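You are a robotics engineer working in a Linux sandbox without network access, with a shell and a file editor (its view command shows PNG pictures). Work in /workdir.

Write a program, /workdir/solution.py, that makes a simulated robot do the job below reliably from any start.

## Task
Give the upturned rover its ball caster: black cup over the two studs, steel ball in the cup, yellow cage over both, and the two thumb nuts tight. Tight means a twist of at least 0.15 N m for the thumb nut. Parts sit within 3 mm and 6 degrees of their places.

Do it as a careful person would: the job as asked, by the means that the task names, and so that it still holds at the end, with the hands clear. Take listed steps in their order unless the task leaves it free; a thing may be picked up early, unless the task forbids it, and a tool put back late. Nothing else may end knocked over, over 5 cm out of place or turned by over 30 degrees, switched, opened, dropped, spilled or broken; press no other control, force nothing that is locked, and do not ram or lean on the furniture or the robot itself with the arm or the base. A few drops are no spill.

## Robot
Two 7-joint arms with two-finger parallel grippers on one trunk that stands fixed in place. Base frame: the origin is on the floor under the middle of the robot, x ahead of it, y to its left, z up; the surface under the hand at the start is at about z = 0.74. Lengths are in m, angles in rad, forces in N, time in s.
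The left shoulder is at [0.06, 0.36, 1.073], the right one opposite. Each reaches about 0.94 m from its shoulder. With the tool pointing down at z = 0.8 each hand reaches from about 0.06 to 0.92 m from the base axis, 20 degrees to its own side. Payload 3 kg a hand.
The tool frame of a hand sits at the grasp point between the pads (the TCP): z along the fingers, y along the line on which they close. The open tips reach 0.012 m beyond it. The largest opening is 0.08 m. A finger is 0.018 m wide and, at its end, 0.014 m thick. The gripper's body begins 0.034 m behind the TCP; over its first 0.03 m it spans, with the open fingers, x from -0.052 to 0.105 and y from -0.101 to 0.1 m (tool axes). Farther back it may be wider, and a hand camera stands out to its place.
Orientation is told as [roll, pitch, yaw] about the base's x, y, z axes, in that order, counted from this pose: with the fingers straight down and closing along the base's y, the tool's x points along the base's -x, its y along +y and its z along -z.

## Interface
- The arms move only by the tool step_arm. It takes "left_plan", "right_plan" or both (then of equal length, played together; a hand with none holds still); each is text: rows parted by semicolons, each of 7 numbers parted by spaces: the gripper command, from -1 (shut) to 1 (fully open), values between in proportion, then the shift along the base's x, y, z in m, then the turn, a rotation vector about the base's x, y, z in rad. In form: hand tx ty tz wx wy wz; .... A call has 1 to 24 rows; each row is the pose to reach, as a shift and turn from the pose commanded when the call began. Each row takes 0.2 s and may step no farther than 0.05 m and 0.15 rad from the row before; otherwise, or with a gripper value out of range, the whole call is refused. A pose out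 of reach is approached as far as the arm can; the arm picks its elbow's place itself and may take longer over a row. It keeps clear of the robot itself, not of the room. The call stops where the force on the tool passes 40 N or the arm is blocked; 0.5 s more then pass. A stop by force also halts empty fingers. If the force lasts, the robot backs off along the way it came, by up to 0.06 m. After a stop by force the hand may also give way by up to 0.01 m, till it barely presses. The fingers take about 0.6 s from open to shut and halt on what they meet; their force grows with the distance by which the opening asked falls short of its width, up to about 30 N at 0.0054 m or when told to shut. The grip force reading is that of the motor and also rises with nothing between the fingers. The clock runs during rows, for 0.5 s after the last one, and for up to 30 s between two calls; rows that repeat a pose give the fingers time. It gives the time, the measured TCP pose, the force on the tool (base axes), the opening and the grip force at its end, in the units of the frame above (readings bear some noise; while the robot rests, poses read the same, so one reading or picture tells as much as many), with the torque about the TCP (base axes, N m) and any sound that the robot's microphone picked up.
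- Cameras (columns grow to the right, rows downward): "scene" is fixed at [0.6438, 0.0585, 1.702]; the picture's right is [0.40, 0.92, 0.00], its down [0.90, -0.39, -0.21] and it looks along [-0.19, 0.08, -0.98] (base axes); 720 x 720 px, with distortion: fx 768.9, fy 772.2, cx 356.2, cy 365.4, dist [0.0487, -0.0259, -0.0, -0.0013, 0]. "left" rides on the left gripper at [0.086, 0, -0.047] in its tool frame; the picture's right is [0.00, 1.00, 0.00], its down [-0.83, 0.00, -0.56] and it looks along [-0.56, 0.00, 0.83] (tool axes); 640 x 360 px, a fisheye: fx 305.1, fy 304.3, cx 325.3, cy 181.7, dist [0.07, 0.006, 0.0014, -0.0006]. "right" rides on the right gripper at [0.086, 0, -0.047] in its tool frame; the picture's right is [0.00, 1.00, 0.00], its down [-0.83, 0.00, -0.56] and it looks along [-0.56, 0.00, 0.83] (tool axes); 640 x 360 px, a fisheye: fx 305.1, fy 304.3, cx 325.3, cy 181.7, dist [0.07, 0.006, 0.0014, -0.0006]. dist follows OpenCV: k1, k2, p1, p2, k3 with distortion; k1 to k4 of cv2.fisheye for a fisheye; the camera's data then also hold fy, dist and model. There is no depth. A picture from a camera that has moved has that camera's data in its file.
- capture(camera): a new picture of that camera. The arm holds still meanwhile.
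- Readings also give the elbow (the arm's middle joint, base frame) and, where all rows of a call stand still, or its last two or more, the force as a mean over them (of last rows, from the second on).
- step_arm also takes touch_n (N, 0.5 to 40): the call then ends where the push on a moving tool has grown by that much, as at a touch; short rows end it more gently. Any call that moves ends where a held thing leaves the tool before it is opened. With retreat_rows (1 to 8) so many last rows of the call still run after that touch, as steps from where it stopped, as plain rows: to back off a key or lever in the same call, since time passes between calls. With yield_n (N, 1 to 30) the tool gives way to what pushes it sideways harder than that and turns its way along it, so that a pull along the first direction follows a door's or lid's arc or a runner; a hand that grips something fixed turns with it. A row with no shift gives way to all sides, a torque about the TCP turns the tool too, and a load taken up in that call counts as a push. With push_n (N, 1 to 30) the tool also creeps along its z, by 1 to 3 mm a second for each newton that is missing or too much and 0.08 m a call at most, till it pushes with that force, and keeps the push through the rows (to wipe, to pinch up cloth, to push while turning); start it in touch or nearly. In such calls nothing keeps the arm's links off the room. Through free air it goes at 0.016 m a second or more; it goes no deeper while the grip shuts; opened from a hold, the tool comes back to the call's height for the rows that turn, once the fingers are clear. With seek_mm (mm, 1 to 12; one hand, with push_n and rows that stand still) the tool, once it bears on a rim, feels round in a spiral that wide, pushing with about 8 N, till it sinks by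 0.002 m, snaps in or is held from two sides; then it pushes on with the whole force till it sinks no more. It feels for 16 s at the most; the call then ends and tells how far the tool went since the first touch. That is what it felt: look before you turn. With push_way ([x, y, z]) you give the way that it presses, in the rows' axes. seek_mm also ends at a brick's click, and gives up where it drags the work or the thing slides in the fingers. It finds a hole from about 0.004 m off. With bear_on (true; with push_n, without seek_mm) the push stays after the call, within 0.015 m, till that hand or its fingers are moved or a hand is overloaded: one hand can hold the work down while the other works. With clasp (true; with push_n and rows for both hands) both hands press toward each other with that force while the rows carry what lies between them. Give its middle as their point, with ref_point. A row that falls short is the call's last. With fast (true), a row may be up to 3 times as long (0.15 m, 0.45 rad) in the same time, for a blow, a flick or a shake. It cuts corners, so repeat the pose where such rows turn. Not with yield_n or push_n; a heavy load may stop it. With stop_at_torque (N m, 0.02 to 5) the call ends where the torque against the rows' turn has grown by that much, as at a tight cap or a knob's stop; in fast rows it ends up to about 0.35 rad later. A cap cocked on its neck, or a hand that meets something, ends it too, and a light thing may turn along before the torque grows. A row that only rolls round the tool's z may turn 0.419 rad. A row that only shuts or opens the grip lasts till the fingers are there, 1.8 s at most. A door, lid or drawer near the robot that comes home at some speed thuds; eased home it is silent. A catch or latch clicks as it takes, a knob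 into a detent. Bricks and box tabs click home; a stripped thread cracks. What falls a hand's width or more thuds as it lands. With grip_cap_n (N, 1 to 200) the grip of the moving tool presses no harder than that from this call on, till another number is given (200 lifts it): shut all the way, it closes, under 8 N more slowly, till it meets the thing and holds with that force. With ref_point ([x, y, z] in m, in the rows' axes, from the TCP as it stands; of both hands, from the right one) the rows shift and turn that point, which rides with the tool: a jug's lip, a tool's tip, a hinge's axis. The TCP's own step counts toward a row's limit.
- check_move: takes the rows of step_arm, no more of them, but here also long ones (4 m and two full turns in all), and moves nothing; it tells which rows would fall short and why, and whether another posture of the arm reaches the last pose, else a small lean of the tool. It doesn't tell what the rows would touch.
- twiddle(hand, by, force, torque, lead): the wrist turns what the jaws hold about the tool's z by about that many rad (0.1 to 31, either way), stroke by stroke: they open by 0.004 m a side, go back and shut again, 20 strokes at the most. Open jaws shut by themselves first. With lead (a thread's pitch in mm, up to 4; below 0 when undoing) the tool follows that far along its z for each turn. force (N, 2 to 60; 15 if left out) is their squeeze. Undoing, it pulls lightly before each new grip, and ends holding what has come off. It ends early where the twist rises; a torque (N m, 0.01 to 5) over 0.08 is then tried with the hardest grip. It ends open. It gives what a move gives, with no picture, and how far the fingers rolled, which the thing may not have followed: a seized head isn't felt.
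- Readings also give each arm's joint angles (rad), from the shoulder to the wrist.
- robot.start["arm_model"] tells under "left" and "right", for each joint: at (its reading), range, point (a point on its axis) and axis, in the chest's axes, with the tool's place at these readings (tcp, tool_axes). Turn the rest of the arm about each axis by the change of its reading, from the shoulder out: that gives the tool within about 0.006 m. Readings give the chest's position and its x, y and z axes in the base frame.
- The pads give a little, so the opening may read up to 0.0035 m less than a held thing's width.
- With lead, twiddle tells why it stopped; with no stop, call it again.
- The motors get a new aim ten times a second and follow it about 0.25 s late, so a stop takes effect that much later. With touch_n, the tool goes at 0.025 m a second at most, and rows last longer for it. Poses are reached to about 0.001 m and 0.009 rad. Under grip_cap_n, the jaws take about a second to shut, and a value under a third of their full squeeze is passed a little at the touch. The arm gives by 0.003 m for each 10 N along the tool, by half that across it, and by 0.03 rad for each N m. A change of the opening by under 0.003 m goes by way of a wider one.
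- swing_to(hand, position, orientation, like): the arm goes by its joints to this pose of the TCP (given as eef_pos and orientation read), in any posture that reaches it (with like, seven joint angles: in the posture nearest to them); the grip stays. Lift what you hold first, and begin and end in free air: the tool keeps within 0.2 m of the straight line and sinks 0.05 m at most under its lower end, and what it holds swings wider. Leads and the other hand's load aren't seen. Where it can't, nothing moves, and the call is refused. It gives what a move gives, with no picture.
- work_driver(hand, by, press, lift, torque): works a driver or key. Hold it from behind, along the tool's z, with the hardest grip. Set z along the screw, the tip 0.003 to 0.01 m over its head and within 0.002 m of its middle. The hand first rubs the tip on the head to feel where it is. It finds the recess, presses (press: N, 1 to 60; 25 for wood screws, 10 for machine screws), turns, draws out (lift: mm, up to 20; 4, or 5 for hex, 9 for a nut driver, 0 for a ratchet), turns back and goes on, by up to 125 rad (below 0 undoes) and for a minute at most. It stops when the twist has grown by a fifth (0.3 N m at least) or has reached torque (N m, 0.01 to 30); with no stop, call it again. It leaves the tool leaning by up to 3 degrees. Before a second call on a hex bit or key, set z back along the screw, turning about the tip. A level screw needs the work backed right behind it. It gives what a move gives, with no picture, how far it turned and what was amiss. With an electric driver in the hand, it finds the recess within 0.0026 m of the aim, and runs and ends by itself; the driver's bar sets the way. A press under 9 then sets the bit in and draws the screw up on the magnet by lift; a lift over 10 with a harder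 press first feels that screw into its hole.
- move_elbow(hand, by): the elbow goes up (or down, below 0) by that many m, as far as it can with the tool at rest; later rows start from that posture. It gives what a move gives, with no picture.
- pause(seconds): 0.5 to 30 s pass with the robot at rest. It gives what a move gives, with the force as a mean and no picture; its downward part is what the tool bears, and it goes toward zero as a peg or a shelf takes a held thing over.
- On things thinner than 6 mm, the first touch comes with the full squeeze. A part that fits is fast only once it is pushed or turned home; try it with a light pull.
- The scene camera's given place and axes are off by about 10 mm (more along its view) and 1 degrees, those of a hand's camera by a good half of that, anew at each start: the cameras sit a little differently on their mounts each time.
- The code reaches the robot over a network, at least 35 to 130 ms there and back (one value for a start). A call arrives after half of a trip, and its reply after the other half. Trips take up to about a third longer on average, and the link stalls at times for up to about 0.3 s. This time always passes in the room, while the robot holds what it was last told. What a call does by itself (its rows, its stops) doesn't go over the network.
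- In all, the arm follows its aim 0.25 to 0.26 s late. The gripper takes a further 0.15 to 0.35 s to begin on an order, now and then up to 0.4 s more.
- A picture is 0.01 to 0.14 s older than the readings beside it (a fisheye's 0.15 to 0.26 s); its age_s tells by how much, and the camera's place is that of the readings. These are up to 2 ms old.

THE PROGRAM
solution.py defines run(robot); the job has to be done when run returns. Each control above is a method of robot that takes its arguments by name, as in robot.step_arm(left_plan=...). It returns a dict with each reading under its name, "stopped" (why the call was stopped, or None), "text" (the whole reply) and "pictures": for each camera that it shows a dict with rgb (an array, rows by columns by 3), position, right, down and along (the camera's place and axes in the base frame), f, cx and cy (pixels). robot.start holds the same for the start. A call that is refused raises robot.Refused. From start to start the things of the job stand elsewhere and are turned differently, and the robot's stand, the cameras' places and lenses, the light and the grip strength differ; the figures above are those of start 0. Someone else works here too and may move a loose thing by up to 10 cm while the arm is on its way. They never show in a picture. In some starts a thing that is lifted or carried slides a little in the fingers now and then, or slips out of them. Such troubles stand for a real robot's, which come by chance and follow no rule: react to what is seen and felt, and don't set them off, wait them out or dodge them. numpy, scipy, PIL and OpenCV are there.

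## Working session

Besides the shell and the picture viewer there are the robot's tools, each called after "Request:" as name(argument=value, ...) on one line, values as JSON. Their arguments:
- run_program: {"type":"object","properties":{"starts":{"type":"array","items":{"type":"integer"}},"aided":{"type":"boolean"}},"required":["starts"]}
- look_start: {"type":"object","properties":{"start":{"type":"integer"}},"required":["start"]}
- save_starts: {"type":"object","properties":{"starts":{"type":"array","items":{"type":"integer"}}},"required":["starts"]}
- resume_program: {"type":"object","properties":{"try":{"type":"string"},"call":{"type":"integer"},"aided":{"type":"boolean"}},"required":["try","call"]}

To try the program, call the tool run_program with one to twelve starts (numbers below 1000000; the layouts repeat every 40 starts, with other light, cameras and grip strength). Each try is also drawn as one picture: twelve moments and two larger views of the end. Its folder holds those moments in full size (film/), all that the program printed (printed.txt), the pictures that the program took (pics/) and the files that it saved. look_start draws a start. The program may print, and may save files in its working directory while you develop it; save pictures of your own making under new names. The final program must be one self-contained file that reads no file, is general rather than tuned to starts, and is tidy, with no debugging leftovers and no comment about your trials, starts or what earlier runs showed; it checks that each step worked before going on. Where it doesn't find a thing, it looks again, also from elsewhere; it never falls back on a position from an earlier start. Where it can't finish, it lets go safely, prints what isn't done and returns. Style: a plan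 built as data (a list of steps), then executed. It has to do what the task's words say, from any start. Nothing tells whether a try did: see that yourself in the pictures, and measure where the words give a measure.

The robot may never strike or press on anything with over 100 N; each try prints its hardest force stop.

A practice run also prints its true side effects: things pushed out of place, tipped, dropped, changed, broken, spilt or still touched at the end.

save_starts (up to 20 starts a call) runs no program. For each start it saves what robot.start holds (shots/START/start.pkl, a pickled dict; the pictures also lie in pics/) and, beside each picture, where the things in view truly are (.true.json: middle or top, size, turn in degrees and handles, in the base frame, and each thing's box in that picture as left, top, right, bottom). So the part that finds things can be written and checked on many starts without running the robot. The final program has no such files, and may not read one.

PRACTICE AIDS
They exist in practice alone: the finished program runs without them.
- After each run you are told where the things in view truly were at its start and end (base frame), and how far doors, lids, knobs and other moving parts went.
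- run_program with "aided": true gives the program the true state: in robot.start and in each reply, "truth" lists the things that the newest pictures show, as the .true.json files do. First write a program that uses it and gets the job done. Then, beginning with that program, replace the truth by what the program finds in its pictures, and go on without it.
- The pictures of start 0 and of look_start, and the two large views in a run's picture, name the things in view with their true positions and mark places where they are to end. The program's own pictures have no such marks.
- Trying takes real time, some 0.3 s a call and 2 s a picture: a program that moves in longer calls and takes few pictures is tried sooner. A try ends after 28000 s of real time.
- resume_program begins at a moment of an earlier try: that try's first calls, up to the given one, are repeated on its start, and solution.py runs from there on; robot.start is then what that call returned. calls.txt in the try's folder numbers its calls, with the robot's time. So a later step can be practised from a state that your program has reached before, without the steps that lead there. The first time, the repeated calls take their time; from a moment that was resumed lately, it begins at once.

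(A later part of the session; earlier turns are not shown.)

Request:
run_program(starts=[40,41,42,43,44,45,46,47,48,49,50,51], aided=true)

```text
start 40: the program ran to its end; ended at 16 s after 13 calls; force stops 0; side effects: none; picture: runs/011_start40/film.png
truly, at the start (base frame, m): upturned rover middle [0.606, 0.011, 0.787], turned -80.0 degrees; caster cup middle [0.638, 0.35, 0.757], turned -90.0 degrees; steel ball middle [0.719, 0.167, 0.753], turned -3.0 degrees; caster cage middle [0.548, 0.35, 0.763], turned -90.0 degrees; thumb nut middle [0.483, 0.361, 0.746], turned -106.0 degrees; thumb nut middle [0.524, 0.154, 0.746], turned -86.0 degrees; eject button middle [0.741, 0.621, 1.014], slid to -0.0 (shut 0.0, open 0.002); caster parts board middle [0.59, 0.31, 0.745], turned -90.0 degrees; fifteen-hole beam middle [0.778, 0.384, 0.749], turned -88.0 degrees; memory stick middle [0.734, 0.484, 0.744], turned -70.0 degrees; eleven-hole beam middle [0.806, 0.39, 0.749], turned -91.0 degrees; forty-tooth gear middle [0.78, 0.229, 0.747], turned -126.0 degrees; beams tray middle [0.82, 0.39, 0.76], turned -90.0 degrees; disc tray middle [0.808, 0.682, 1.036], slid to 0.0 (shut 0.0, open 0.14); thirteen-hole beam middle [0.834, 0.399, 0.749], turned -91.0 degrees; twenty-four-tooth gear middle [0.78, 0.17, 0.747], turned -50.0 degrees
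truly, at the end (base frame, m): upturned rover middle [0.606, 0.011, 0.787], turned -80.0 degrees; caster cup middle [0.638, 0.35, 0.757], turned -90.0 degrees; steel ball middle [0.719, 0.167, 0.753], turned -3.0 degrees; caster cage middle [0.548, 0.35, 0.763], turned -90.0 degrees; thumb nut middle [0.483, 0.361, 0.746], turned -106.0 degrees; thumb nut middle [0.524, 0.154, 0.746], turned -86.0 degrees; caster parts board middle [0.59, 0.31, 0.745], turned -90.0 degrees
truly, parts that move: eject button slides from 0 (shut) to 2 (open) mm: -0 at the start, -0 to -0 on the way, -0 at the end; disc tray slides from 0 (shut) to 140 (open) mm: 0 at the start, 0 to 0 on the way, 0 at the end
29.603178024291992 1797969753.8228912

start 41: the program ran to its end; ended at 16 s after 13 calls; force stops 0; side effects: none; picture: runs/011_start41/film.png
truly, at the start (base frame, m): upturned rover middle [0.653, -0.093, 0.787], turned -93.0 degrees; caster cup middle [0.705, 0.344, 0.757], turned -88.0 degrees; steel ball middle [0.662, 0.205, 0.758], turned -69.0 degrees; caster cage middle [0.615, 0.342, 0.763], turned -88.0 degrees; thumb nut middle [0.53, 0.355, 0.746], turned -179.0 degrees; thumb nut middle [0.754, 0.111, 0.746], turned 133.0 degrees; nine-hole beam middle [0.81, -0.21, 0.745], turned -28.0 degrees; caster parts board middle [0.658, 0.303, 0.745], turned -88.0 degrees; model wheel middle [0.844, -0.05, 0.755], turned -58.0 degrees; wheels tray middle [0.87, -0.05, 0.76], turned -90.0 degrees; model wheel middle [0.896, -0.11, 0.755], turned -62.0 degrees; thirty-six-tooth gear middle [0.84, -0.29, 0.743], turned -90.0 degrees; model wheel middle [0.896, 0.01, 0.755], turned -52.0 degrees; thirty-six-tooth gear middle [0.83,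 0.111, 0.747], turned -78.0 degrees; twenty-four-tooth gear middle [0.83, 0.17, 0.747], turned -50.0 degrees; forty-tooth gear middle [0.83, 0.229, 0.747], turned -126.0 degrees
truly, at the end (base frame, m): upturned rover middle [0.653, -0.093, 0.787], turned -93.0 degrees; caster cup middle [0.705, 0.344, 0.757], turned -88.0 degrees; steel ball middle [0.662, 0.205, 0.758], turned -69.0 degrees; caster cage middle [0.615, 0.342, 0.763], turned -88.0 degrees; thumb nut middle [0.53, 0.355, 0.746], turned -179.0 degrees; thumb nut middle [0.754, 0.111, 0.746], turned 133.0 degrees
26.350024700164795 1797969812.220279

start 42: the program ran to its end; ended at 15 s after 13 calls; force stops 0; side effects: none; picture: runs/011_start42/film.png
truly, at the start (base frame, m): upturned rover middle [0.642, -0.072, 0.787], turned -99.0 degrees; caster cup middle [0.688, 0.25, 0.757], turned -90.0 degrees; steel ball middle [0.526, 0.075, 0.753], turned 59.0 degrees; caster cage middle [0.598, 0.25, 0.763], turned -90.0 degrees; thumb nut middle [0.773, 0.298, 0.746], turned -99.0 degrees; thumb nut middle [0.764, 0.248, 0.746], turned -174.0 degrees; caster parts board middle [0.64, 0.21, 0.745], turned -90.0 degrees; eject button middle [0.791, 0.521, 1.014], slid to -0.0 (shut 0.0, open 0.002); model wheel middle [0.844, -0.15, 0.755], turned -58.0 degrees; nine-hole beam middle [0.81, -0.31, 0.745], turned -28.0 degrees
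truly, at the end (base frame, m): upturned rover middle [0.642, -0.072, 0.787], turned -99.0 degrees; caster cup middle [0.688, 0.25, 0.757], turned -90.0 degrees; steel ball middle [0.526, 0.075, 0.753], turned 59.0 degrees; caster cage middle [0.598, 0.25, 0.763], turned -90.0 degrees; thumb nut middle [0.773, 0.298, 0.746], turned -99.0 degrees; thumb nut middle [0.764, 0.248, 0.746], turned -174.0 degrees; eject button middle [0.791, 0.521, 1.014], slid to -0.0 (shut 0.0, open 0.002)
truly, parts that move: eject button slides from 0 (shut) to 2 (open) mm: -0 at the start, -0 to -0 on the way, -0 at the end; disc tray slides from 0 (shut) to 140 (open) mm: 0 at the start, 0 to 0 on the way, 0 at the end
26.704733848571777 1797969811.1328664

start 43: the program ran to its end; ended at 13 s after 13 calls; force stops 0; side effects: none; picture: runs/011_start43/film.png
truly, at the start (base frame, m): upturned rover middle [0.603, -0.108, 0.787], turned -163.0 degrees; caster cup middle [0.638, 0.2, 0.757], turned -90.0 degrees; steel ball middle [0.536, 0.102, 0.758], turned 52.0 degrees; caster cage middle [0.548, 0.2, 0.763], turned -90.0 degrees; thumb nut middle [0.71, 0.22, 0.746], turned -135.0 degrees; thumb nut middle [0.471, 0.093, 0.746], turned -44.0 degrees; caster parts board middle [0.59, 0.16, 0.745], turned -90.0 degrees; programming lead plug middle [0.732, 0.569, 0.968], turned -90.0 degrees; disc tray middle [0.808, 0.532, 1.036], slid to 0.0 (shut 0.0, open 0.14); memory stick middle [0.734, 0.334, 0.744], turned -70.0 degrees; tower power button middle [0.741, 0.53, 0.854], slid to -0.0 (shut 0.0, open 0.002); model wheel middle [0.794, -0.2, 0.755], turned -58.0 degrees; fifteen-hole beam middle [0.778, 0.234, 0.749], turned -88.0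 degrees; main mouse middle [0.616, 0.524, 0.761], turned -48.0 degrees; wheels tray middle [0.82, -0.2, 0.76], turned -90.0 degrees; main mouse second button middle [0.646, 0.531, 0.767], slid to -0.0 (shut 0.0, open 0.001)
truly, at the end (base frame, m): upturned rover middle [0.603, -0.108, 0.787], turned -163.0 degrees; caster cup middle [0.638, 0.2, 0.757], turned -90.0 degrees; steel ball middle [0.536, 0.102, 0.758], turned 52.0 degrees; caster cage middle [0.548, 0.2, 0.763], turned -90.0 degrees; thumb nut middle [0.71, 0.22, 0.746], turned -135.0 degrees; thumb nut middle [0.471, 0.093, 0.746], turned -44.0 degrees; main mouse middle [0.616, 0.524, 0.761], turned -48.0 degrees; hard mouse pad middle [0.587, 0.543, 0.741], turned -87.0 degrees; main mouse main button middle [0.626, 0.553, 0.767], slid to -0.0 (shut 0.0, open 0.001); main mouse wheel middle [0.637, 0.543, 0.767], turned to -0.0 degrees (shut 0.0, open 360.0); main mouse second button middle [0.646, 0.531, 0.767], slid to -0.0 (shut 0.0, open 0.001); tower power button middle [0.741, 0.53, 0.854], slid to -0.0 (shut 0.0, open 0.002)
truly, parts that move: disc tray slides from 0 (shut) to 140 (open) mm: 0 at the start, 0 to 0 on the way, 0 at the end; tower power button slides from 0 (shut) to 2 (open) mm: -0 at the start, -0 to -0 on the way, -0 at the end; main mouse second button slides from 0 (shut) to 1 (open) mm: -0 at the start, -0 to -0 on the way, -0 at the end; main mouse main button slides from 0 (shut) to 1 (open) mm: -0 at the start, -0 to -0 on the way, -0 at the end; main mouse wheel turns from 0 (shut) to 360 (open) degrees: -0 at the start, -0 to -0 on the way, -0 at the end
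23.923481464385986 1797969808.4329774

start 44: the program ran to its end; ended at 13 s after 13 calls; force stops 0; side effects: none; picture: runs/011_start44/film.png
truly, at the start (base frame, m): upturned rover middle [0.566, -0.069, 0.787], turned 6.0 degrees; caster cup middle [0.663, 0.218, 0.757], turned -90.0 degrees; steel ball middle [0.713, -0.054, 0.753], turned 79.0 degrees; caster cage middle [0.562, 0.182, 0.763], turned -83.0 degrees; thumb nut middle [0.622, 0.062, 0.751], turned 60.0 degrees; thumb nut middle [0.49, 0.077, 0.746], turned -109.0 degrees; caster parts board middle [0.615, 0.178, 0.745], turned -90.0 degrees; fifteen-hole beam middle [0.778, 0.284, 0.749], turned -88.0 degrees; eject button middle [0.741, 0.521, 1.014], slid to -0.0 (shut 0.0, open 0.002); forty-tooth gear middle [0.78, 0.129, 0.747], turned -126.0 degrees; eleven-hole beam middle [0.806, 0.29, 0.749], turned -91.0 degrees; beams tray middle [0.82, 0.29, 0.76], turned -90.0 degrees; memory stick middle [0.734, 0.384, 0.744], turned -70.0 degrees; twenty-four-tooth gear middle [0.78, 0.07, 0.747], turned -50.0 degrees; thirteen-hole beam middle [0.834, 0.299, 0.749], turned -91.0 degrees; twenty-tooth gear middle [0.84, 0.129, 0.747], turned -111.0 degrees
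truly, at the end (base frame, m): upturned rover middle [0.566, -0.069, 0.787], turned 6.0 degrees; caster cup middle [0.663, 0.218, 0.757], turned -90.0 degrees; steel ball middle [0.713, -0.054, 0.753], turned 79.0 degrees; caster cage middle [0.562, 0.182, 0.763], turned -83.0 degrees; thumb nut middle [0.622, 0.062, 0.751], turned 60.0 degrees; thumb nut middle [0.49, 0.077, 0.746], turned -109.0 degrees; main mouse middle [0.616, 0.574, 0.761], turned -48.0 degrees; hard mouse pad middle [0.587, 0.593, 0.741], turned -87.0 degrees; main mouse main button middle [0.627, 0.603, 0.767], slid to -0.0 (shut 0.0, open 0.001); main mouse wheel middle [0.637, 0.593, 0.767], turned to -0.0 degrees (shut 0.0, open 360.0); main mouse second button middle [0.646, 0.581, 0.767], slid to -0.0 (shut 0.0, open 0.001)
truly, parts that move: eject button slides from 0 (shut) to 2 (open) mm: -0 at the start, -0 to -0 on the way, -0 at the end; disc tray slides from 0 (shut) to 140 (open) mm: 0 at the start, 0 to 0 on the way, 0 at the end; tower power button slides from 0 (shut) to 2 (open) mm: -0 at the start, -0 to -0 on the way, -0 at the end; main mouse main button slides from 0 (shut) to 1 (open) mm: -0 at the start, -0 to -0 on the way, -0 at the end; main mouse wheel turns from 0 (shut) to 360 (open) degrees: -0 at the start, -0 to -0 on the way, -0 at the end; main mouse second button slides from 0 (shut) to 1 (open) mm: -0 at the start, -0 to -0 on the way, -0 at the end
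30.696492671966553 1797969755.288226

start 45: the program ran to its end; ended at 15 s after 13 calls; force stops 0; side effects: none; picture: runs/011_start45/film.png
truly, at the start (base frame, m): upturned rover middle [0.668, -0.159, 0.787], turned 85.0 degrees; caster cup middle [0.688, 0.25, 0.757], turned -90.0 degrees; steel ball middle [0.691, 0.014, 0.753], turned -169.0 degrees; caster cage middle [0.598, 0.25, 0.763], turned -90.0 degrees; thumb nut middle [0.76, 0.236, 0.746], turned 138.0 degrees; thumb nut middle [0.52, 0.314, 0.746], turned -19.0 degrees; caster parts board middle [0.64, 0.21, 0.745], turned -90.0 degrees; forty-tooth gear middle [0.83, 0.129, 0.747], turned -126.0 degrees; fifteen-hole beam middle [0.828, 0.284, 0.749], turned -88.0 degrees; twenty-four-tooth gear middle [0.83, 0.07, 0.747], turned -50.0 degrees; memory stick middle [0.784, 0.384, 0.744], turned -70.0 degrees
truly, at the end (base frame, m): upturned rover middle [0.668, -0.159, 0.787], turned 85.0 degrees; caster cup middle [0.688, 0.25, 0.757], turned -90.0 degrees; steel ball middle [0.691, 0.014, 0.753], turned -169.0 degrees; caster cage middle [0.598, 0.25, 0.763], turned -90.0 degrees; thumb nut middle [0.76, 0.236, 0.746], turned 138.0 degrees; thumb nut middle [0.52, 0.314, 0.746], turned -19.0 degrees
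truly, parts that move: tower power button slides from 0 (shut) to 2 (open) mm: -0 at the start, -0 to -0 on the way, -0 at the end
32.37404680252075 1797969756.2643468

start 46: the program ran to its end; ended at 16 s after 13 calls; force stops 0; side effects: none; picture: runs/011_start46/film.png
truly, at the start (base frame, m): upturned rover middle [0.807, -0.08, 0.787], turned 8.0 degrees; caster cup middle [0.836, 0.307, 0.757], turned -91.0 degrees; steel ball middle [0.744, 0.073, 0.753], turned 114.0 degrees; caster cage middle [0.746, 0.309, 0.763], turned -91.0 degrees; thumb nut middle [0.915, 0.296, 0.746], turned -133.0 degrees; thumb nut middle [0.734, 0.206, 0.751], turned 18.0 degrees
truly, at the end (base frame, m): upturned rover middle [0.807, -0.08, 0.787], turned 8.0 degrees; caster cup middle [0.836, 0.307, 0.757], turned -91.0 degrees; steel ball middle [0.744, 0.073, 0.753], turned 114.0 degrees; caster cage middle [0.746, 0.309, 0.763], turned -91.0 degrees; thumb nut middle [0.915, 0.296, 0.746], turned -133.0 degrees; thumb nut middle [0.734, 0.206, 0.751], turned 18.0 degrees
33.1698842048645 1797969755.5259547

start 47: the program ran to its end; ended at 15 s after 13 calls; force stops 0; side effects: none; picture: runs/011_start47/film.png
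truly, at the start (base frame, m): upturned rover middle [0.73, -0.039, 0.787], turned -92.0 degrees; caster cup middle [0.694, 0.36, 0.757], turned 113.0 degrees; steel ball middle [0.689, 0.227, 0.758], turned 87.0 degrees; caster cage middle [0.617, 0.314, 0.763], turned -84.0 degrees; thumb nut middle [0.656, 0.092, 0.746], turned 98.0 degrees; thumb nut middle [0.591, 0.07, 0.746], turned 169.0 degrees; caster parts board middle [0.682, 0.301, 0.745], turned -83.0 degrees; memory stick middle [0.834, 0.434, 0.744], turned -70.0 degrees; main mouse middle [0.716, 0.624, 0.761], turned -48.0 degrees
truly, at the end (base frame, m): upturned rover middle [0.73, -0.039, 0.787], turned -92.0 degrees; caster cup middle [0.694, 0.36, 0.757], turned 113.0 degrees; steel ball middle [0.689, 0.227, 0.758], turned 87.0 degrees; caster cage middle [0.617, 0.314, 0.763], turned -84.0 degrees; thumb nut middle [0.656, 0.092, 0.746], turned 98.0 degrees; thumb nut middle [0.591, 0.07, 0.746], turned 169.0 degrees
24.213386058807373 1797969852.7176309

start 48: the program ran to its end; ended at 15 s after 13 calls; force stops 0; side effects: none; picture: runs/011_start48/film.png
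truly, at the start (base frame, m): upturned rover middle [0.662, -0.184, 0.787], turned 110.0 degrees; caster cup middle [0.668, 0.194, 0.757], turned -101.0 degrees; steel ball middle [0.758, 0.139, 0.753], turned 58.0 degrees; caster cage middle [0.598, 0.2, 0.763], turned -90.0 degrees; thumb nut middle [0.528, 0.224, 0.746], turned 151.0 degrees; thumb nut middle [0.757, -0.019, 0.746], turned -92.0 degrees; eject button middle [0.791, 0.471, 1.014], slid to -0.0 (shut 0.0, open 0.002); caster parts board middle [0.64, 0.16, 0.745], turned -90.0 degrees; disc tray middle [0.858, 0.532, 1.036], slid to 0.0 (shut 0.0, open 0.14); programming lead plug middle [0.781, 0.569, 0.968], turned -90.0 degrees; memory stick middle [0.784, 0.334, 0.744], turned -70.0 degrees; nine-hole beam middle [0.81, -0.36, 0.745], turned -28.0 degrees; fifteen-hole beam middle [0.828, 0.234, 0.749], turned -88.0 degrees; tower power button middle [0.791, 0.53, 0.854], slid to -0.0 (shut 0.0, open 0.002); model wheel middle [0.844, -0.2, 0.755], turned -58.0 degrees; eleven-hole beam middle [0.856, 0.24, 0.749], turned -91.0 degrees
truly, at the end (base frame, m): upturned rover middle [0.662, -0.184, 0.787], turned 110.0 degrees; caster cup middle [0.668, 0.194, 0.757], turned -101.0 degrees; steel ball middle [0.758, 0.139, 0.753], turned 58.0 degrees; caster cage middle [0.598, 0.2, 0.763], turned -90.0 degrees; thumb nut middle [0.528, 0.224, 0.746], turned 151.0 degrees; thumb nut middle [0.757, -0.019, 0.746], turned -92.0 degrees; eject button middle [0.791, 0.471, 1.014], slid to -0.0 (shut 0.0, open 0.002); main mouse middle [0.666, 0.524, 0.761], turned -48.0 degrees; hard mouse pad middle [0.637, 0.543, 0.741], turned -87.0 degrees; programming lead plug middle [0.781, 0.569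, 0.968], turned -90.0 degrees
truly, parts that move: eject button slides from 0 (shut) to 2 (open) mm: -0 at the start, -0 to -0 on the way, -0 at the end; disc tray slides from 0 (shut) to 140 (open) mm: 0 at the start, 0 to 0 on the way, 0 at the end; tower power button slides from 0 (shut) to 2 (open) mm: -0 at the start, -0 to -0 on the way, -0 at the end; main mouse second button slides from 0 (shut) to 1 (open) mm: -0 at the start, -0 to -0 on the way, -0 at the end; main mouse wheel turns from 0 (shut) to 360 (open) degrees: -0 at the start, -0 to -0 on the way, -0 at the end; main mouse main button slides from 0 (shut) to 1 (open) mm: -0 at the start, -0 to -0 on the way, -0 at the end
24.975486040115356 1797969856.0626416

start 49: the program ran to its end; ended at 16 s after 13 calls; force stops 0; side effects: none; picture: runs/011_start49/film.png
truly, at the start (base frame, m): upturned rover middle [0.745, -0.165, 0.787], turned 45.0 degrees; caster cup middle [0.774, 0.16, 0.757], turned 99.0 degrees; steel ball middle [0.695, 0.004, 0.753], turned -171.0 degrees; caster cage middle [0.698, 0.2, 0.763], turned -90.0 degrees; thumb nut middle [0.874, 0.146, 0.746], turned -75.0 degrees; thumb nut middle [0.614, 0.097, 0.746], turned 71.0 degrees
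truly, at the end (base frame, m): upturned rover middle [0.745, -0.165, 0.787], turned 45.0 degrees; caster cup middle [0.774, 0.16, 0.757], turned 99.0 degrees; steel ball middle [0.695, 0.004, 0.753], turned -171.0 degrees; caster cage middle [0.698, 0.2, 0.763], turned -90.0 degrees; thumb nut middle [0.874, 0.146, 0.746], turned -75.0 degrees; thumb nut middle [0.614, 0.097, 0.746], turned 71.0 degrees
truly, parts that move: eject button slides from 0 (shut) to 2 (open) mm: -0 at the start, -0 to -0 on the way, -0 at the end; main mouse second button slides from 0 (shut) to 1 (open) mm: -0 at the start, -0 to -0 on the way, -0 at the end; main mouse wheel turns from 0 (shut) to 360 (open) degrees: -0 at the start, -0 to -0 on the way, -0 at the end; main mouse main button slides from 0 (shut) to 1 (open) mm: -0 at the start, -0 to -0 on the way, -0 at the end
26.987804174423218 1797969859.5109632

start 50: the program ran to its end; ended at 15 s after 13 calls; force stops 0; side effects: none; picture: runs/011_start50/film.png
truly, at the start (base frame, m): upturned rover middle [0.69, -0.197, 0.787], turned 92.0 degrees; caster cup middle [0.688, 0.159, 0.757], turned -90.0 degrees; steel ball middle [0.543, -0.055, 0.753], turned 116.0 degrees; caster cage middle [0.598, 0.158, 0.763], turned -90.0 degrees; thumb nut middle [0.547, -0.187, 0.746], turned -111.0 degrees; thumb nut middle [0.65, -0.058, 0.746], turned 118.0 degrees; eject button middle [0.791, 0.421, 1.014], slid to -0.0 (shut 0.0, open 0.002); caster parts board middle [0.64, 0.119, 0.745], turned -90.0 degrees; fifteen-hole beam middle [0.828, 0.184, 0.749], turned -88.0 degrees; disc tray middle [0.858, 0.482, 1.036], slid to 0.0 (shut 0.0, open 0.14); memory stick middle [0.784, 0.284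, 0.744], turned -70.0 degrees; eleven-hole beam middle [0.856, 0.19, 0.749], turned -91.0 degrees; beams tray middle [0.87, 0.19, 0.76], turned -90.0 degrees; forty-tooth gear middle [0.83, 0.029, 0.747], turned -126.0 degrees; programming lead plug middle [0.782, 0.519, 0.968], turned -90.0 degrees; thirteen-hole beam middle [0.884, 0.199, 0.749], turned -91.0 degrees
truly, at the end (base frame, m): upturned rover middle [0.69, -0.197, 0.787], turned 92.0 degrees; caster cup middle [0.688, 0.159, 0.757], turned -90.0 degrees; steel ball middle [0.543, -0.055, 0.753], turned 116.0 degrees; caster cage middle [0.598, 0.158, 0.763], turned -90.0 degrees; thumb nut middle [0.547, -0.187, 0.746], turned -111.0 degrees; thumb nut middle [0.65, -0.058, 0.746], turned 118.0 degrees; eject button middle [0.791, 0.421, 1.014], slid to -0.0 (shut 0.0, open 0.002); programming lead plug middle [0.782, 0.519, 0.968], turned -90.0 degrees; hard mouse pad middle [0.637, 0.493, 0.741], turned -87.0 degrees; main mouse middle [0.666, 0.474, 0.761], turned -48.0 degrees; main mouse main button middle [0.676, 0.503, 0.767], slid to -0.0 (shut 0.0, open 0.001); main mouse wheel middle [0.687, 0.493, 0.767], turned to -0.0 degrees (shut 0.0, open 360.0); main mouse second button middle [0.696, 0.481, 0.767], slid to -0.0 (shut 0.0, open 0.001)
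truly, parts that move: eject button slides from 0 (shut) to 2 (open) mm: -0 at the start, -0 to -0 on the way, -0 at the end; disc tray slides from 0 (shut) to 140 (open) mm: 0 at the start, 0 to 0 on the way, 0 at the end; tower power button slides from 0 (shut) to 2 (open) mm: -0 at the start, -0 to -0 on the way, -0 at the end; main mouse second button slides from 0 (shut) to 1 (open) mm: -0 at the start, -0 to -0 on the way, -0 at the end; main mouse wheel turns from 0 (shut) to 360 (open) degrees: -0 at the start, -0 to -0 on the way, -0 at the end; main mouse main button slides from 0 (shut) to 1 (open) mm: -0 at the start, -0 to -0 on the way, -0 at the end
25.723721981048584 1797969851.0383184

start 51: the program ran to its end; ended at 15 s after 13 calls; force stops 0; side effects: none; picture: runs/011_start51/film.png
truly, at the start (base frame, m): upturned rover middle [0.65, -0.131, 0.787], turned -52.0 degrees; caster cup middle [0.688, 0.2, 0.757], turned -90.0 degrees; steel ball middle [0.766, 0.265, 0.753], turned -70.0 degrees; caster cage middle [0.622, 0.162, 0.763], turned 85.0 degrees; thumb nut middle [0.522, 0.12, 0.746], turned -148.0 degrees; thumb nut middle [0.775, 0.166, 0.746], turned 7.0 degrees; caster parts board middle [0.64, 0.16, 0.745], turned -90.0 degrees; memory stick middle [0.784, 0.334, 0.744], turned -70.0 degrees; model wheel middle [0.844, -0.2, 0.755], turned -58.0 degrees; fifteen-hole beam middle [0.828, 0.234, 0.749], turned -88.0 degrees; main mouse middle [0.666, 0.524, 0.761], turned -48.0 degrees
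truly, at the end (base frame, m): upturned rover middle [0.65, -0.131, 0.787], turned -52.0 degrees; caster cup middle [0.688, 0.2, 0.757], turned -90.0 degrees; steel ball middle [0.766, 0.265, 0.753], turned -70.0 degrees; caster cage middle [0.622, 0.162, 0.763], turned 85.0 degrees; thumb nut middle [0.522, 0.12, 0.746], turned -148.0 degrees; thumb nut middle [0.775, 0.166, 0.746], turned 7.0 degrees; eject button middle [0.791, 0.471, 1.014], slid to -0.0 (shut 0.0, open 0.002); main mouse middle [0.666, 0.524, 0.761], turned -48.0 degrees; hard mouse pad middle [0.637, 0.543, 0.741], turned -87.0 degrees
truly, parts that move: tower power button slides from 0 (shut) to 2 (open) mm: -0 at the start, -0 to -0 on the way, -0 at the end; main mouse second button slides from 0 (shut) to 1 (open) mm: -0 at the start, -0 to -0 on the way, -0 at the end; main mouse wheel turns from 0 (shut) to 360 (open) degrees: -0 at the start, -0 to -0 on the way, -0 at the end; main mouse main button slides from 0 (shut) to 1 (open) mm: -0 at the start, -0 to -0 on the way, -0 at the end; eject button slides from 0 (shut) to 2 (open) mm: -0 at the start, -0 to -0 on the way, -0 at the end
25.751699447631836 1797969812.342038
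```

```bash
cd /workdir; ls runs | tail -13; tail -qn1 runs/*_start[45]?/printed.txt; ls runs/*_start40/pics
```

```text
010_start0
011_start40
011_start41
011_start42
011_start43
011_start44
011_start45
011_start46
011_start47
011_start48
011_start49
011_start50
011_start51
29.603178024291992 1797969753.8228912
26.350024700164795 1797969812.220279
26.704733848571777 1797969811.1328664
23.923481464385986 1797969808.4329774
30.696492671966553 1797969755.288226
32.37404680252075 1797969756.2643468
33.1698842048645 1797969755.5259547
24.213386058807373 1797969852.7176309
24.975486040115356 1797969856.0626416
26.987804174423218 1797969859.5109632
25.723721981048584 1797969851.0383184
25.751699447631836 1797969812.342038
000_left.json
000_left.png
000_right.json
000_right.png
000_scene.json
000_scene.png
003_left.json
003_left.png
004_right.json
004_right.png
008_right.json
008_right.png
012_left.json
012_left.png
015_scene.json
015_scene.png
```

```bash
cd /workdir; ls; ls dev dev/src; cat dev/src/a_head.py; cat dev/collect_survey.py; cat dev/truth.py; cat dev/mont.py
```

```text
dev
pics
runs
shots
solution.py
start0
dev:
ba0.py
collect_survey.py
dims.pkl
dims.py
dims2.py
lib0.py
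m1.png
m2.png
mont.py
src
tab.py
truth.py

dev/src:
a_head.py
"""Fit the ball caster to the upturned rover.

The hand cameras survey the table, models of the parts are fitted to the edges in close
views, and every approach is guarded by touch.  The job is a list of steps (see make_plan);
each step checks its own result and is tried again when it fails.
"""
from collections import namedtuple

import cv2
import numpy as np
from scipy.spatial.transform import Rotation

# ---------------------------------------------------------------- measures (m, rad, N)

TABLE_Z = 0.74
BOARD_HEIGHT = 0.005

# The rover's frame lies on its deck midway between the studs; x runs through both studs
# and y toward the motors.
DECK_Z = TABLE_Z + 0.050
DECK_HALF_WIDTH, DECK_FRONT, DECK_BACK = 0.071, -0.0298, 0.1335
STUD_X, STUD_RADIUS, STUD_HEIGHT = 0.052, 0.0029, 0.024
MOTOR_X, MOTOR_Y, MOTOR_HALF, MOTOR_HEIGHT = 0.047, 0.110, 0.022, 0.030

# Cup, cage and nut have their frames in the middle of their undersides, the ball in its centre.
PLATE_HALF_LENGTH, PLATE_HALF_WIDTH, PLATE_THICKNESS = 0.0657, 0.0208, 0.006
HOLE_RADIUS = 0.0036
Boss = namedtuple("Boss", "radius bore top")
BOSS = {"cup": Boss(0.0149, 0.0094, 0.024), "cage": Boss(0.0192, 0.0112, 0.036)}
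NUT_RADIUS, NUT_BORE, NUT_HEIGHT = 0.0125, 0.0032, 0.013
BALL_RADIUS = 0.0125
BALL_SEAT = 0.0322

SHOULDER = {"left": np.array([0.06, 0.36, 1.073]), "right": np.array([0.06, -0.36, 1.073])}
FULL_OPENING = 0.08
FINGERTIP = 0.012
POINTING_DOWN = np.diag([-1.0, 1.0, -1.0])
UP = np.array([0.0, 0.0, 1.0])


class Setback(Exception):
    """An action did not have the effect that it should have had."""


# ---------------------------------------------------------------- geometry

def rotation(vector):
    return Rotation.from_rotvec(vector).as_matrix()


def rotation_vector(matrix):
    return Rotation.from_matrix(matrix).as_rotvec()


def about_z(angle):
    return rotation([0.0, 0.0, angle])


def heading(angle):
    return np.array([np.cos(angle), np.sin(angle), 0.0])


def wrap(angle, period=2 * np.pi):
    return (angle + period / 2) % period - period / 2


def at_height(point, z):
    return np.array([point[0], point[1], z])


def flat_distance(a, b):
    return float(np.hypot(a[0] - b[0], a[1] - b[1]))


class Pose:
    """A frame: its origin and, as columns, its axes."""

    def __init__(self, origin, axes=None):
        self.origin = np.array(origin, float)
        self.axes = np.eye(3) if axes is None else axes

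    def __matmul__(self, other):
        return Pose(self.to_world(other.origin), self.axes @ other.axes)

    def inverse(self):
        return Pose(-self.axes.T @ self.origin, self.axes.T)

    def to_world(self, points):
        return np.asarray(points) @ self.axes.T + self.origin

    def to_local(self, points):
        return (np.asarray(points) - self.origin) @ self.axes

    def nudged(self, change):
        """The frame shifted by change[:3] and turned by change[3:], in its own axes."""
        return self @ Pose(change[:3], rotation(change[3:]))

    @property
    def yaw(self):
        return float(np.arctan2(self.axes[1, 0], self.axes[0, 0]))

    @property
    def slant(self):
        return float(np.arccos(np.clip(self.axes[2, 2], -1.0, 1.0)))


NO_LEAN = np.zeros(3)


def tool_pose(position, yaw, lean=NO_LEAN):
    """The tool pointing down, turned by yaw and then tipped by the rotation vector lean."""
    return Pose(position, rotation(lean) @ about_z(yaw) @ POINTING_DOWN)


def yaw_and_lean(pose, near_yaw):
    """The inverse of tool_pose, with the yaw on the turn nearest to near_yaw."""
    back = -pose.axes[:, 2]
    axis = np.cross(UP, back)
    lean = axis / np.sinc(np.arctan2(np.linalg.norm(axis), back[2]) / np.pi)
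    upright = Pose(pose.origin, rotation(-lean) @ pose.axes @ POINTING_DOWN)
    return near_yaw + wrap(upright.yaw - near_yaw), lean


import time
def run(robot):
    t0=time.time()
    last={'r':robot.start}
    aim={}
    for h in('left','right'): aim[h]=(np.array(robot.start[h+'_eef_pos']),np.zeros(3))
    def go(**tg):
        n=1
        for h,(p,l) in tg.items(): n=max(n,int(np.ceil(max(np.linalg.norm(p-aim[h][0])/.045,np.linalg.norm(l-aim[h][1])/.14))))
        plan={h+'_plan':';'.join(' '.join('%.5f'%v for v in [1,*((p-aim[h][0])*k/n),*((l-aim[h][1])*k/n)]) for k in range(1,n+1)) for h,(p,l) in tg.items()}
        r=robot.step_arm(**plan); aim.update(tg)
        if r['stopped']: print(r['stopped'])
        robot.pause(seconds=.5)
    P=lambda x,y,z,l=0.35:(np.array([x,y,z]),np.array([0,l,0]))
    go(left=P(.57,.30,1.05),right=P(.62,-.2,1.05)); robot.capture(camera='left'); robot.capture(camera='right')
    go(left=P(.38,.42,1.08,0),right=P(.58,.02,1.05)); robot.capture(camera='right')
    go(left=P(.68,.14,1.05),right=P(.38,-.42,1.08,0)); robot.capture(camera='left')
    go(left=P(.38,.42,1.08,0)); robot.capture(camera='scene')
    print(time.time()-t0,t0)
import json,numpy as np
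def truth(s):
    T={}
    for c in ['scene','left','right']:
        for t in json.load(open(f'/workdir/shots/{s}/pics/000_{c}.true.json'))['things']:
            T[(t['name'],tuple(t['centre']))]=t
    return list(T.values())
import sys, cv2, numpy as np
def mont(ims, cols, out, scale=1):
    ims=[cv2.resize(i,None,fx=scale,fy=scale,interpolation=cv2.INTER_AREA if scale<1 else cv2.INTER_CUBIC) for i in ims]
    h=max(i.shape[0] for i in ims); w=max(i.shape[1] for i in ims)
    rows=(len(ims)+cols-1)//cols
    M=np.zeros((rows*h,cols*w,3),np.uint8)
    for k,i in enumerate(ims):
        M[k//cols*h:k//cols*h+i.shape[0],k%cols*w:k%cols*w+i.shape[1]]=i
    cv2.imwrite(out,M)
if __name__=='__main__':
    out=sys.argv[1]; cols=int(sys.argv[2]); sc=float(sys.argv[3])
    ims=[]
    for f in sys.argv[4:]:
        i=cv2.imread(f); cv2.putText(i,f[-34:],(5,20),0,0.6,(0,255,0),2); ims.append(i)
    mont(ims,cols,out,sc)
```

```bash
cd /workdir; cat dev/dims2.py; cat dev/lib0.py; ls runs; ls runs/011_start40 runs/011_start40/pics
```

```text
import pickle,numpy as np,cv2,sys
from scipy.spatial.transform import Rotation as Rot
from scipy.optimize import least_squares
np.set_printoptions(precision=4,suppress=True,linewidth=200)
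S=pickle.load(open('runs/005_start0/shots.pkl','rb'))
names=['004','006','008','012','014','016','020','022','025','028','031','033','037','039','041','043','046','048','051']
V={str(i):s[1] for i,s in enumerate(S)}
def cam(p,m):
    C=np.array([p['right'],p['down'],p['along']]).T
    return p['position']+C@m[:3],C@Rot.from_rotvec(m[3:6]).as_matrix()
def proj(p,X,m):
    o,C=cam(p,m); q=(X-o)@C
    r=np.hypot(q[:,0],q[:,1]); th=np.arctan2(r,q[:,2]); k=p['dist']
    td=th*(1+k[0]*th**2+k[1]*th**4+k[2]*th**6+k[3]*th**8)*(1+m[6])
    return np.c_[p['cx']+m[7]+p['f']*td*q[:,0]/r,p['cy']+m[8]+p['fy']*td*q[:,1]/r]
P=dict(rx=.5508,ry=-.0003,rz=.79,ra=np.radians(100+0),rw=.070,rf=.029,rb=.131,s=.0518,sr=.003,sh=.025,
 ux=.6387,uy=.3493,uz=.745,ua=np.pi/2,gx=.5487,gy=.3494,gz=.745,ga=np.pi/2,L=.066,W=.021,ut=.005,gt=.005,uhr=.0035,ghr=.0035,hs=.0518,uR=.0155,ur=.010,uH=.022,gR=.0195,gr=.0115,gH=.035,gL=.066,gW=.021)
P['ra']=np.radians(-80)
def line(a,b,n):
    t=((np.arange(n)+.5)/n)[:,None]; a=np.array(a);b=np.array(b); return a+t*(b-a),np.tile((b-a)/np.linalg.norm(b-a),(n,1))
def circ(c,r,n):
    a=np.arange(n)*2*np.pi/n; return np.array(c)+r*np.c_[np.cos(a),np.sin(a),0*a],np.c_[-np.sin(a),np.cos(a),0*a]
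def model(k,P,e):
    G=[]
    if k=='r':
        w,f,b=P['rw'],P['rf'],P['rb']
        G.append((*line([-w,-f,0],[w,-f,0],40),np.full(40,e[1]>-f)))
        G.append((*line([w,-f,0],[w,.05,0],25),np.full(25,e[0]<w)))
        G.append((*line([-w,-f,0],[-w,.05,0],25),np.full(25,e[0]>-w)))
        G.append((*line([-.01,b,0],[.01,b,0],8),np.full(8,True)))
        for sx in(-1,1):
            c=np.array([sx*P['s'],0,0]); d=e-c; d[2]=0; d/=np.linalg.norm(d); n=np.array([-d[1],d[0],0])
            for sg in(-1,1): G.append((*line(c+sg*n*P['sr']+[0,0,.002],c+sg*n*P['sr']+[0,0,.021],10),np.full(10,True)))
            X,T=circ(c+[0,0,P['sh']],.0022,16); G.append((X,T,(X-c)@d<-.001))
            X,T=circ(c,P['sr'],16); G.append((X,T,(X-c)@d>.001))
    else:
        L,W=(P['L'],P['W']) if k=='u' else (P['gL'],P['gW']); t=P[k+'t']
        for sg in(-1,1):
            for x0,x1 in((-L+.003,-.03),(.03,L-.003)):
                G.append((*line([x0,sg*W,t],[x1,sg*W,t],12),np.full(12,e[1]*sg<W)))
                G.append((*line([x0,sg*W,0],[x1,sg*W,0],12),np.full(12,e[1]*sg>W+.04)))
            G.append((*line([sg*L,-W+.002,t],[sg*L,W-.002,t],14),np.full(14,e[0]*sg<L)))
            X,T=circ([sg*P['hs'],0,t],P[k+'hr'],16); G.append((X,T,np.full(16,True)))
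        X,T=circ([0,0,P[k+'H']],P[k+'R'],32); G.append((X,T,X[:,:2]@e[:2]<0))
        X,T=circ([0,0,P[k+'H']],P[k+'r'],32); G.append((X,T,np.full(32,True)))
    return [np.concatenate(z) for z in zip(*G)]
pa=[str(i) for i,s in enumerate(S) if s[0]=='parts']; ro=[str(i) for i,s in enumerate(S) if s[0]=='rover']; use={'r':ro,'u':pa,'g':pa}
P.update(rx=.5512,ry=-.0005,ra=-1.389,rf=.030,rb=.132,sr=.0025,sh=.024,ut=.006,gt=.006,uR=.0148,ur=.0094,uH=.024,gR=.019,gr=.0112,gH=.036,L=.0655,gL=.0655,W=.0205,gW=.0205)
def world(k,P):
    return np.array([P[k+'x'],P[k+'y'],P[k+'z']]),Rot.from_rotvec([0,0,P[k+'a']]).as_matrix()
fixed=[]
K=[k for k in P if k not in fixed]
m=np.array([-0.0019,-0.0079,0.0033,-0.0073,0.0113,-0.0038,0,0,0])
free_int=len(sys.argv)>1
for it,rng in enumerate([4,3,2,1.5,1.5,1.5]):
    obs=[]
    for k in use:
        o,R=world(k,P)
        for n in use[k]:
            p=V[n]; e=(cam(p,m)[0]-o)@R
            X,T,vis=model(k,P,e); u=proj(p,X@R.T+o,m); t=proj(p,(X+1e-4*T)@R.T+o,m)-u
            nn=np.c_[-t[:,1],t[:,0]]/np.linalg.norm(t,axis=1)[:,None]
            vis=vis&(u[:,0]>5)&(u[:,0]<635)&(u[:,1]>5)&(u[:,1]<355)&~((u[:,1]>295)&(abs(abs(u[:,0]-325)-160)<55))
            d=np.arange(-rng-1,rng+1.01,.25)
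            g=(u[:,None]+d[None,:,None]*nn[:,None]).astype(np.float32)
            pr=cv2.remap(p['rgb'].astype(np.float32),g[...,0],g[...,1],cv2.INTER_CUBIC)
            D=np.linalg.norm(pr[:,6:]-pr[:,:-6],axis=2); dd=d[3:-3]
            j=D.argmax(1); ok=vis&(j>0)&(j<len(dd)-1)&(D.max(1)>15)
            j=np.clip(j,1,len(dd)-2); i=np.arange(len(j)); a,b,c=D[i,j-1],D[i,j],D[i,j+1]
            off=dd[j]+.25*.5*(a-c)/np.minimum(a-2*b+c,-1e-6)
            obs.append((k,n,e,ok,(u+off[:,None]*nn)[ok],nn[ok]))
    x0=np.r_[m,[P[k] for k in K]]
    def res(x):
        Q=dict(P,**dict(zip(K,x[9:]))); r=[x[6:9]*([1,.01,.01] if free_int else [1e5,1e2,1e2])]
        for k,n,e,ok,u,nn in obs:
            o,R=world(k,Q); X=model(k,Q,e.copy())[0][ok]
            r.append(((proj(V[n],X@R.T+o,x[:9])-u)*nn).sum(1))
        return np.concatenate(r)
    x=x0.copy(); r=res(x); J=np.array([(res(x+1e-6*e)-r)/1e-6 for e in np.eye(len(x))]).T; dx=0*x
    for _ in range(8):
        rr=r+J@dx; w=1/(1+(rr/(rng/4))**2); w[:3]=1
        dx=-np.linalg.solve(J.T@(w[:,None]*J)+1e-3*np.eye(len(x)),J.T@(w*r))
    x+=dx; rr=res(x)
    m=x[:9]; P.update(zip(K,x[9:])); print(it,len(rr),np.median(abs(rr))*1.48,m)
    if it==5:
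        i=3
        for k,n,e,ok,u,nn in obs: print(k,n,ok.sum(),round(np.median(abs(rr[i:i+ok.sum()]))*1.48,2),end='; '); i+=ok.sum()
print({k:round(float(v)*1000,2) for k,v in P.items()})
ims=[]
for n in [pa[1],pa[3],pa[5],pa[7],ro[2],ro[3],ro[7],ro[9]]:
    im=cv2.resize(V[n]['rgb'][...,::-1],None,fx=2,fy=2,interpolation=cv2.INTER_CUBIC)
    for k,nn_,e,ok,u,nn in obs:
        if nn_==n:
            o,R=world(k,P); X=model(k,P,e)[0][ok]
            for q in proj(V[n],X@R.T+o,m): im[int(round(q[1]*2+.5)),int(round(q[0]*2+.5))]=(0,0,255)
    ims.append(im[:,200:1100])
sys.path.insert(0,'dev'); from mont import mont; mont(ims,2,'dev/m1.png')
pickle.dump((m,P),open('dev/dims.pkl','wb'))
import numpy as np, cv2, pickle, time
from scipy.spatial.transform import Rotation as Rot
R0=np.diag([-1.,1.,-1.])
def Rz(a): return Rot.from_rotvec([0,0,a]).as_matrix()
def Ry(a): return Rot.from_rotvec([0,a,0]).as_matrix()
def tool(yaw,pitch=0.): return Rz(yaw)@Ry(pitch)@R0
class Arm:
    def __init__(s,robot,h):
        s.r=robot; s.h=h; s.last=robot.start; s.g=1.; s.sync()
    def meas(s):
        return np.array(s.last[s.h+'_eef_pos']), Rot.from_euler('xyz',s.last[s.h+'_orientation']).as_matrix()@R0
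    def sync(s): s.p,s.R=s.meas()
    def go(s,p=None,R=None,g=None,step=0.04,hold=0,**kw):
        p=s.p if p is None else np.array(p,float); R=s.R if R is None else R
        if g is not None: s.g=g
        while True:
            d=p-s.p; w=Rot.from_matrix(R@s.R.T).as_rotvec()
            n=max(1,int(np.ceil(max(np.linalg.norm(d)/step,np.linalg.norm(w)/0.14))))
            m=min(n,24-hold)
            rows=[[s.g,*(d*k/n),*(w*k/n)] for k in range(1,m+1)]
            if m==n: rows+= [rows[-1]]*hold
            s.last=s.r.step_arm(**{s.h+'_plan':';'.join(' '.join('%.5f'%v for v in r) for r in rows)},**kw)
            if s.last['stopped']:
                print('stopped',s.last['stopped']); s.sync(); return s.last
            s.p=s.p+d*m/n; s.R=Rot.from_rotvec(w*m/n).as_matrix()@s.R
            if m==n: return s.last
def things(rep,name): return [t for t in rep['truth'] if t['name']==name]
def G(w): return w/0.04-1
def brief(r,h='left'):
    extra=[l for l in r['text'].split('\n') if not l.startswith(('left_','right_','chest','t:')) and 'joints allow' not in l]
    return f"t={r.get('t')} p={r.get(h+'_eef_pos')} o={r.get(h+'_orientation')} F={r.get(h+'_force')} T={r.get(h+'_wrist_torque')} w={r.get(h+'_grip_width')} gf={r.get(h+'_gripper_force')} {extra}"
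def fine(A,p,R,n=2):
    A.go(p,R); 
    for i in range(n):
        A.last=A.r.pause(seconds=0.5); q,Q=A.meas(); e=np.array(p)-q; w=Rot.from_matrix(R@Q.T).as_rotvec()
        print('  err',np.round(e*1000,1),np.round(w*1000,1))
        if i<n-1: A.go(A.p+e,Rot.from_rotvec(w).as_matrix()@A.R)
def rows(A,poses,**kw):
    txt=';'.join(' '.join('%.5f'%v for v in [g,*(np.array(p)-A.p),*Rot.from_matrix(R@A.R.T).as_rotvec()]) for g,p,R in poses)
    A.last=A.r.step_arm(**{A.h+'_plan':txt},**kw); A.g,A.p,A.R=poses[-1][0],np.array(poses[-1][1]),poses[-1][2]
    if A.last['stopped']: A.sync()
    return A.last
def tr(r): return [(x['name'][-4:],x['centre'],x['yaw'],x['tilt']) for x in r['truth'] if x['name'] in('upturned rover','caster cup','caster cage','thumb nut')][:5]
003_start37
004_start0
005_start0
006_start0
007_start0
008_start0
009_start0
010_start0
011_start40
011_start41
011_start42
011_start43
011_start44
011_start45
011_start46
011_start47
011_start48
011_start49
011_start50
011_start51
runs/011_start40:
calls.txt
film
film.png
pics
printed.txt
solution.py

runs/011_start40/pics:
000_left.json
000_left.png
000_right.json
000_right.png
000_scene.json
000_scene.png
003_left.json
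003_left.png
004_right.json
004_right.png
008_right.json
008_right.png
012_left.json
012_left.png
015_scene.json
015_scene.png
```

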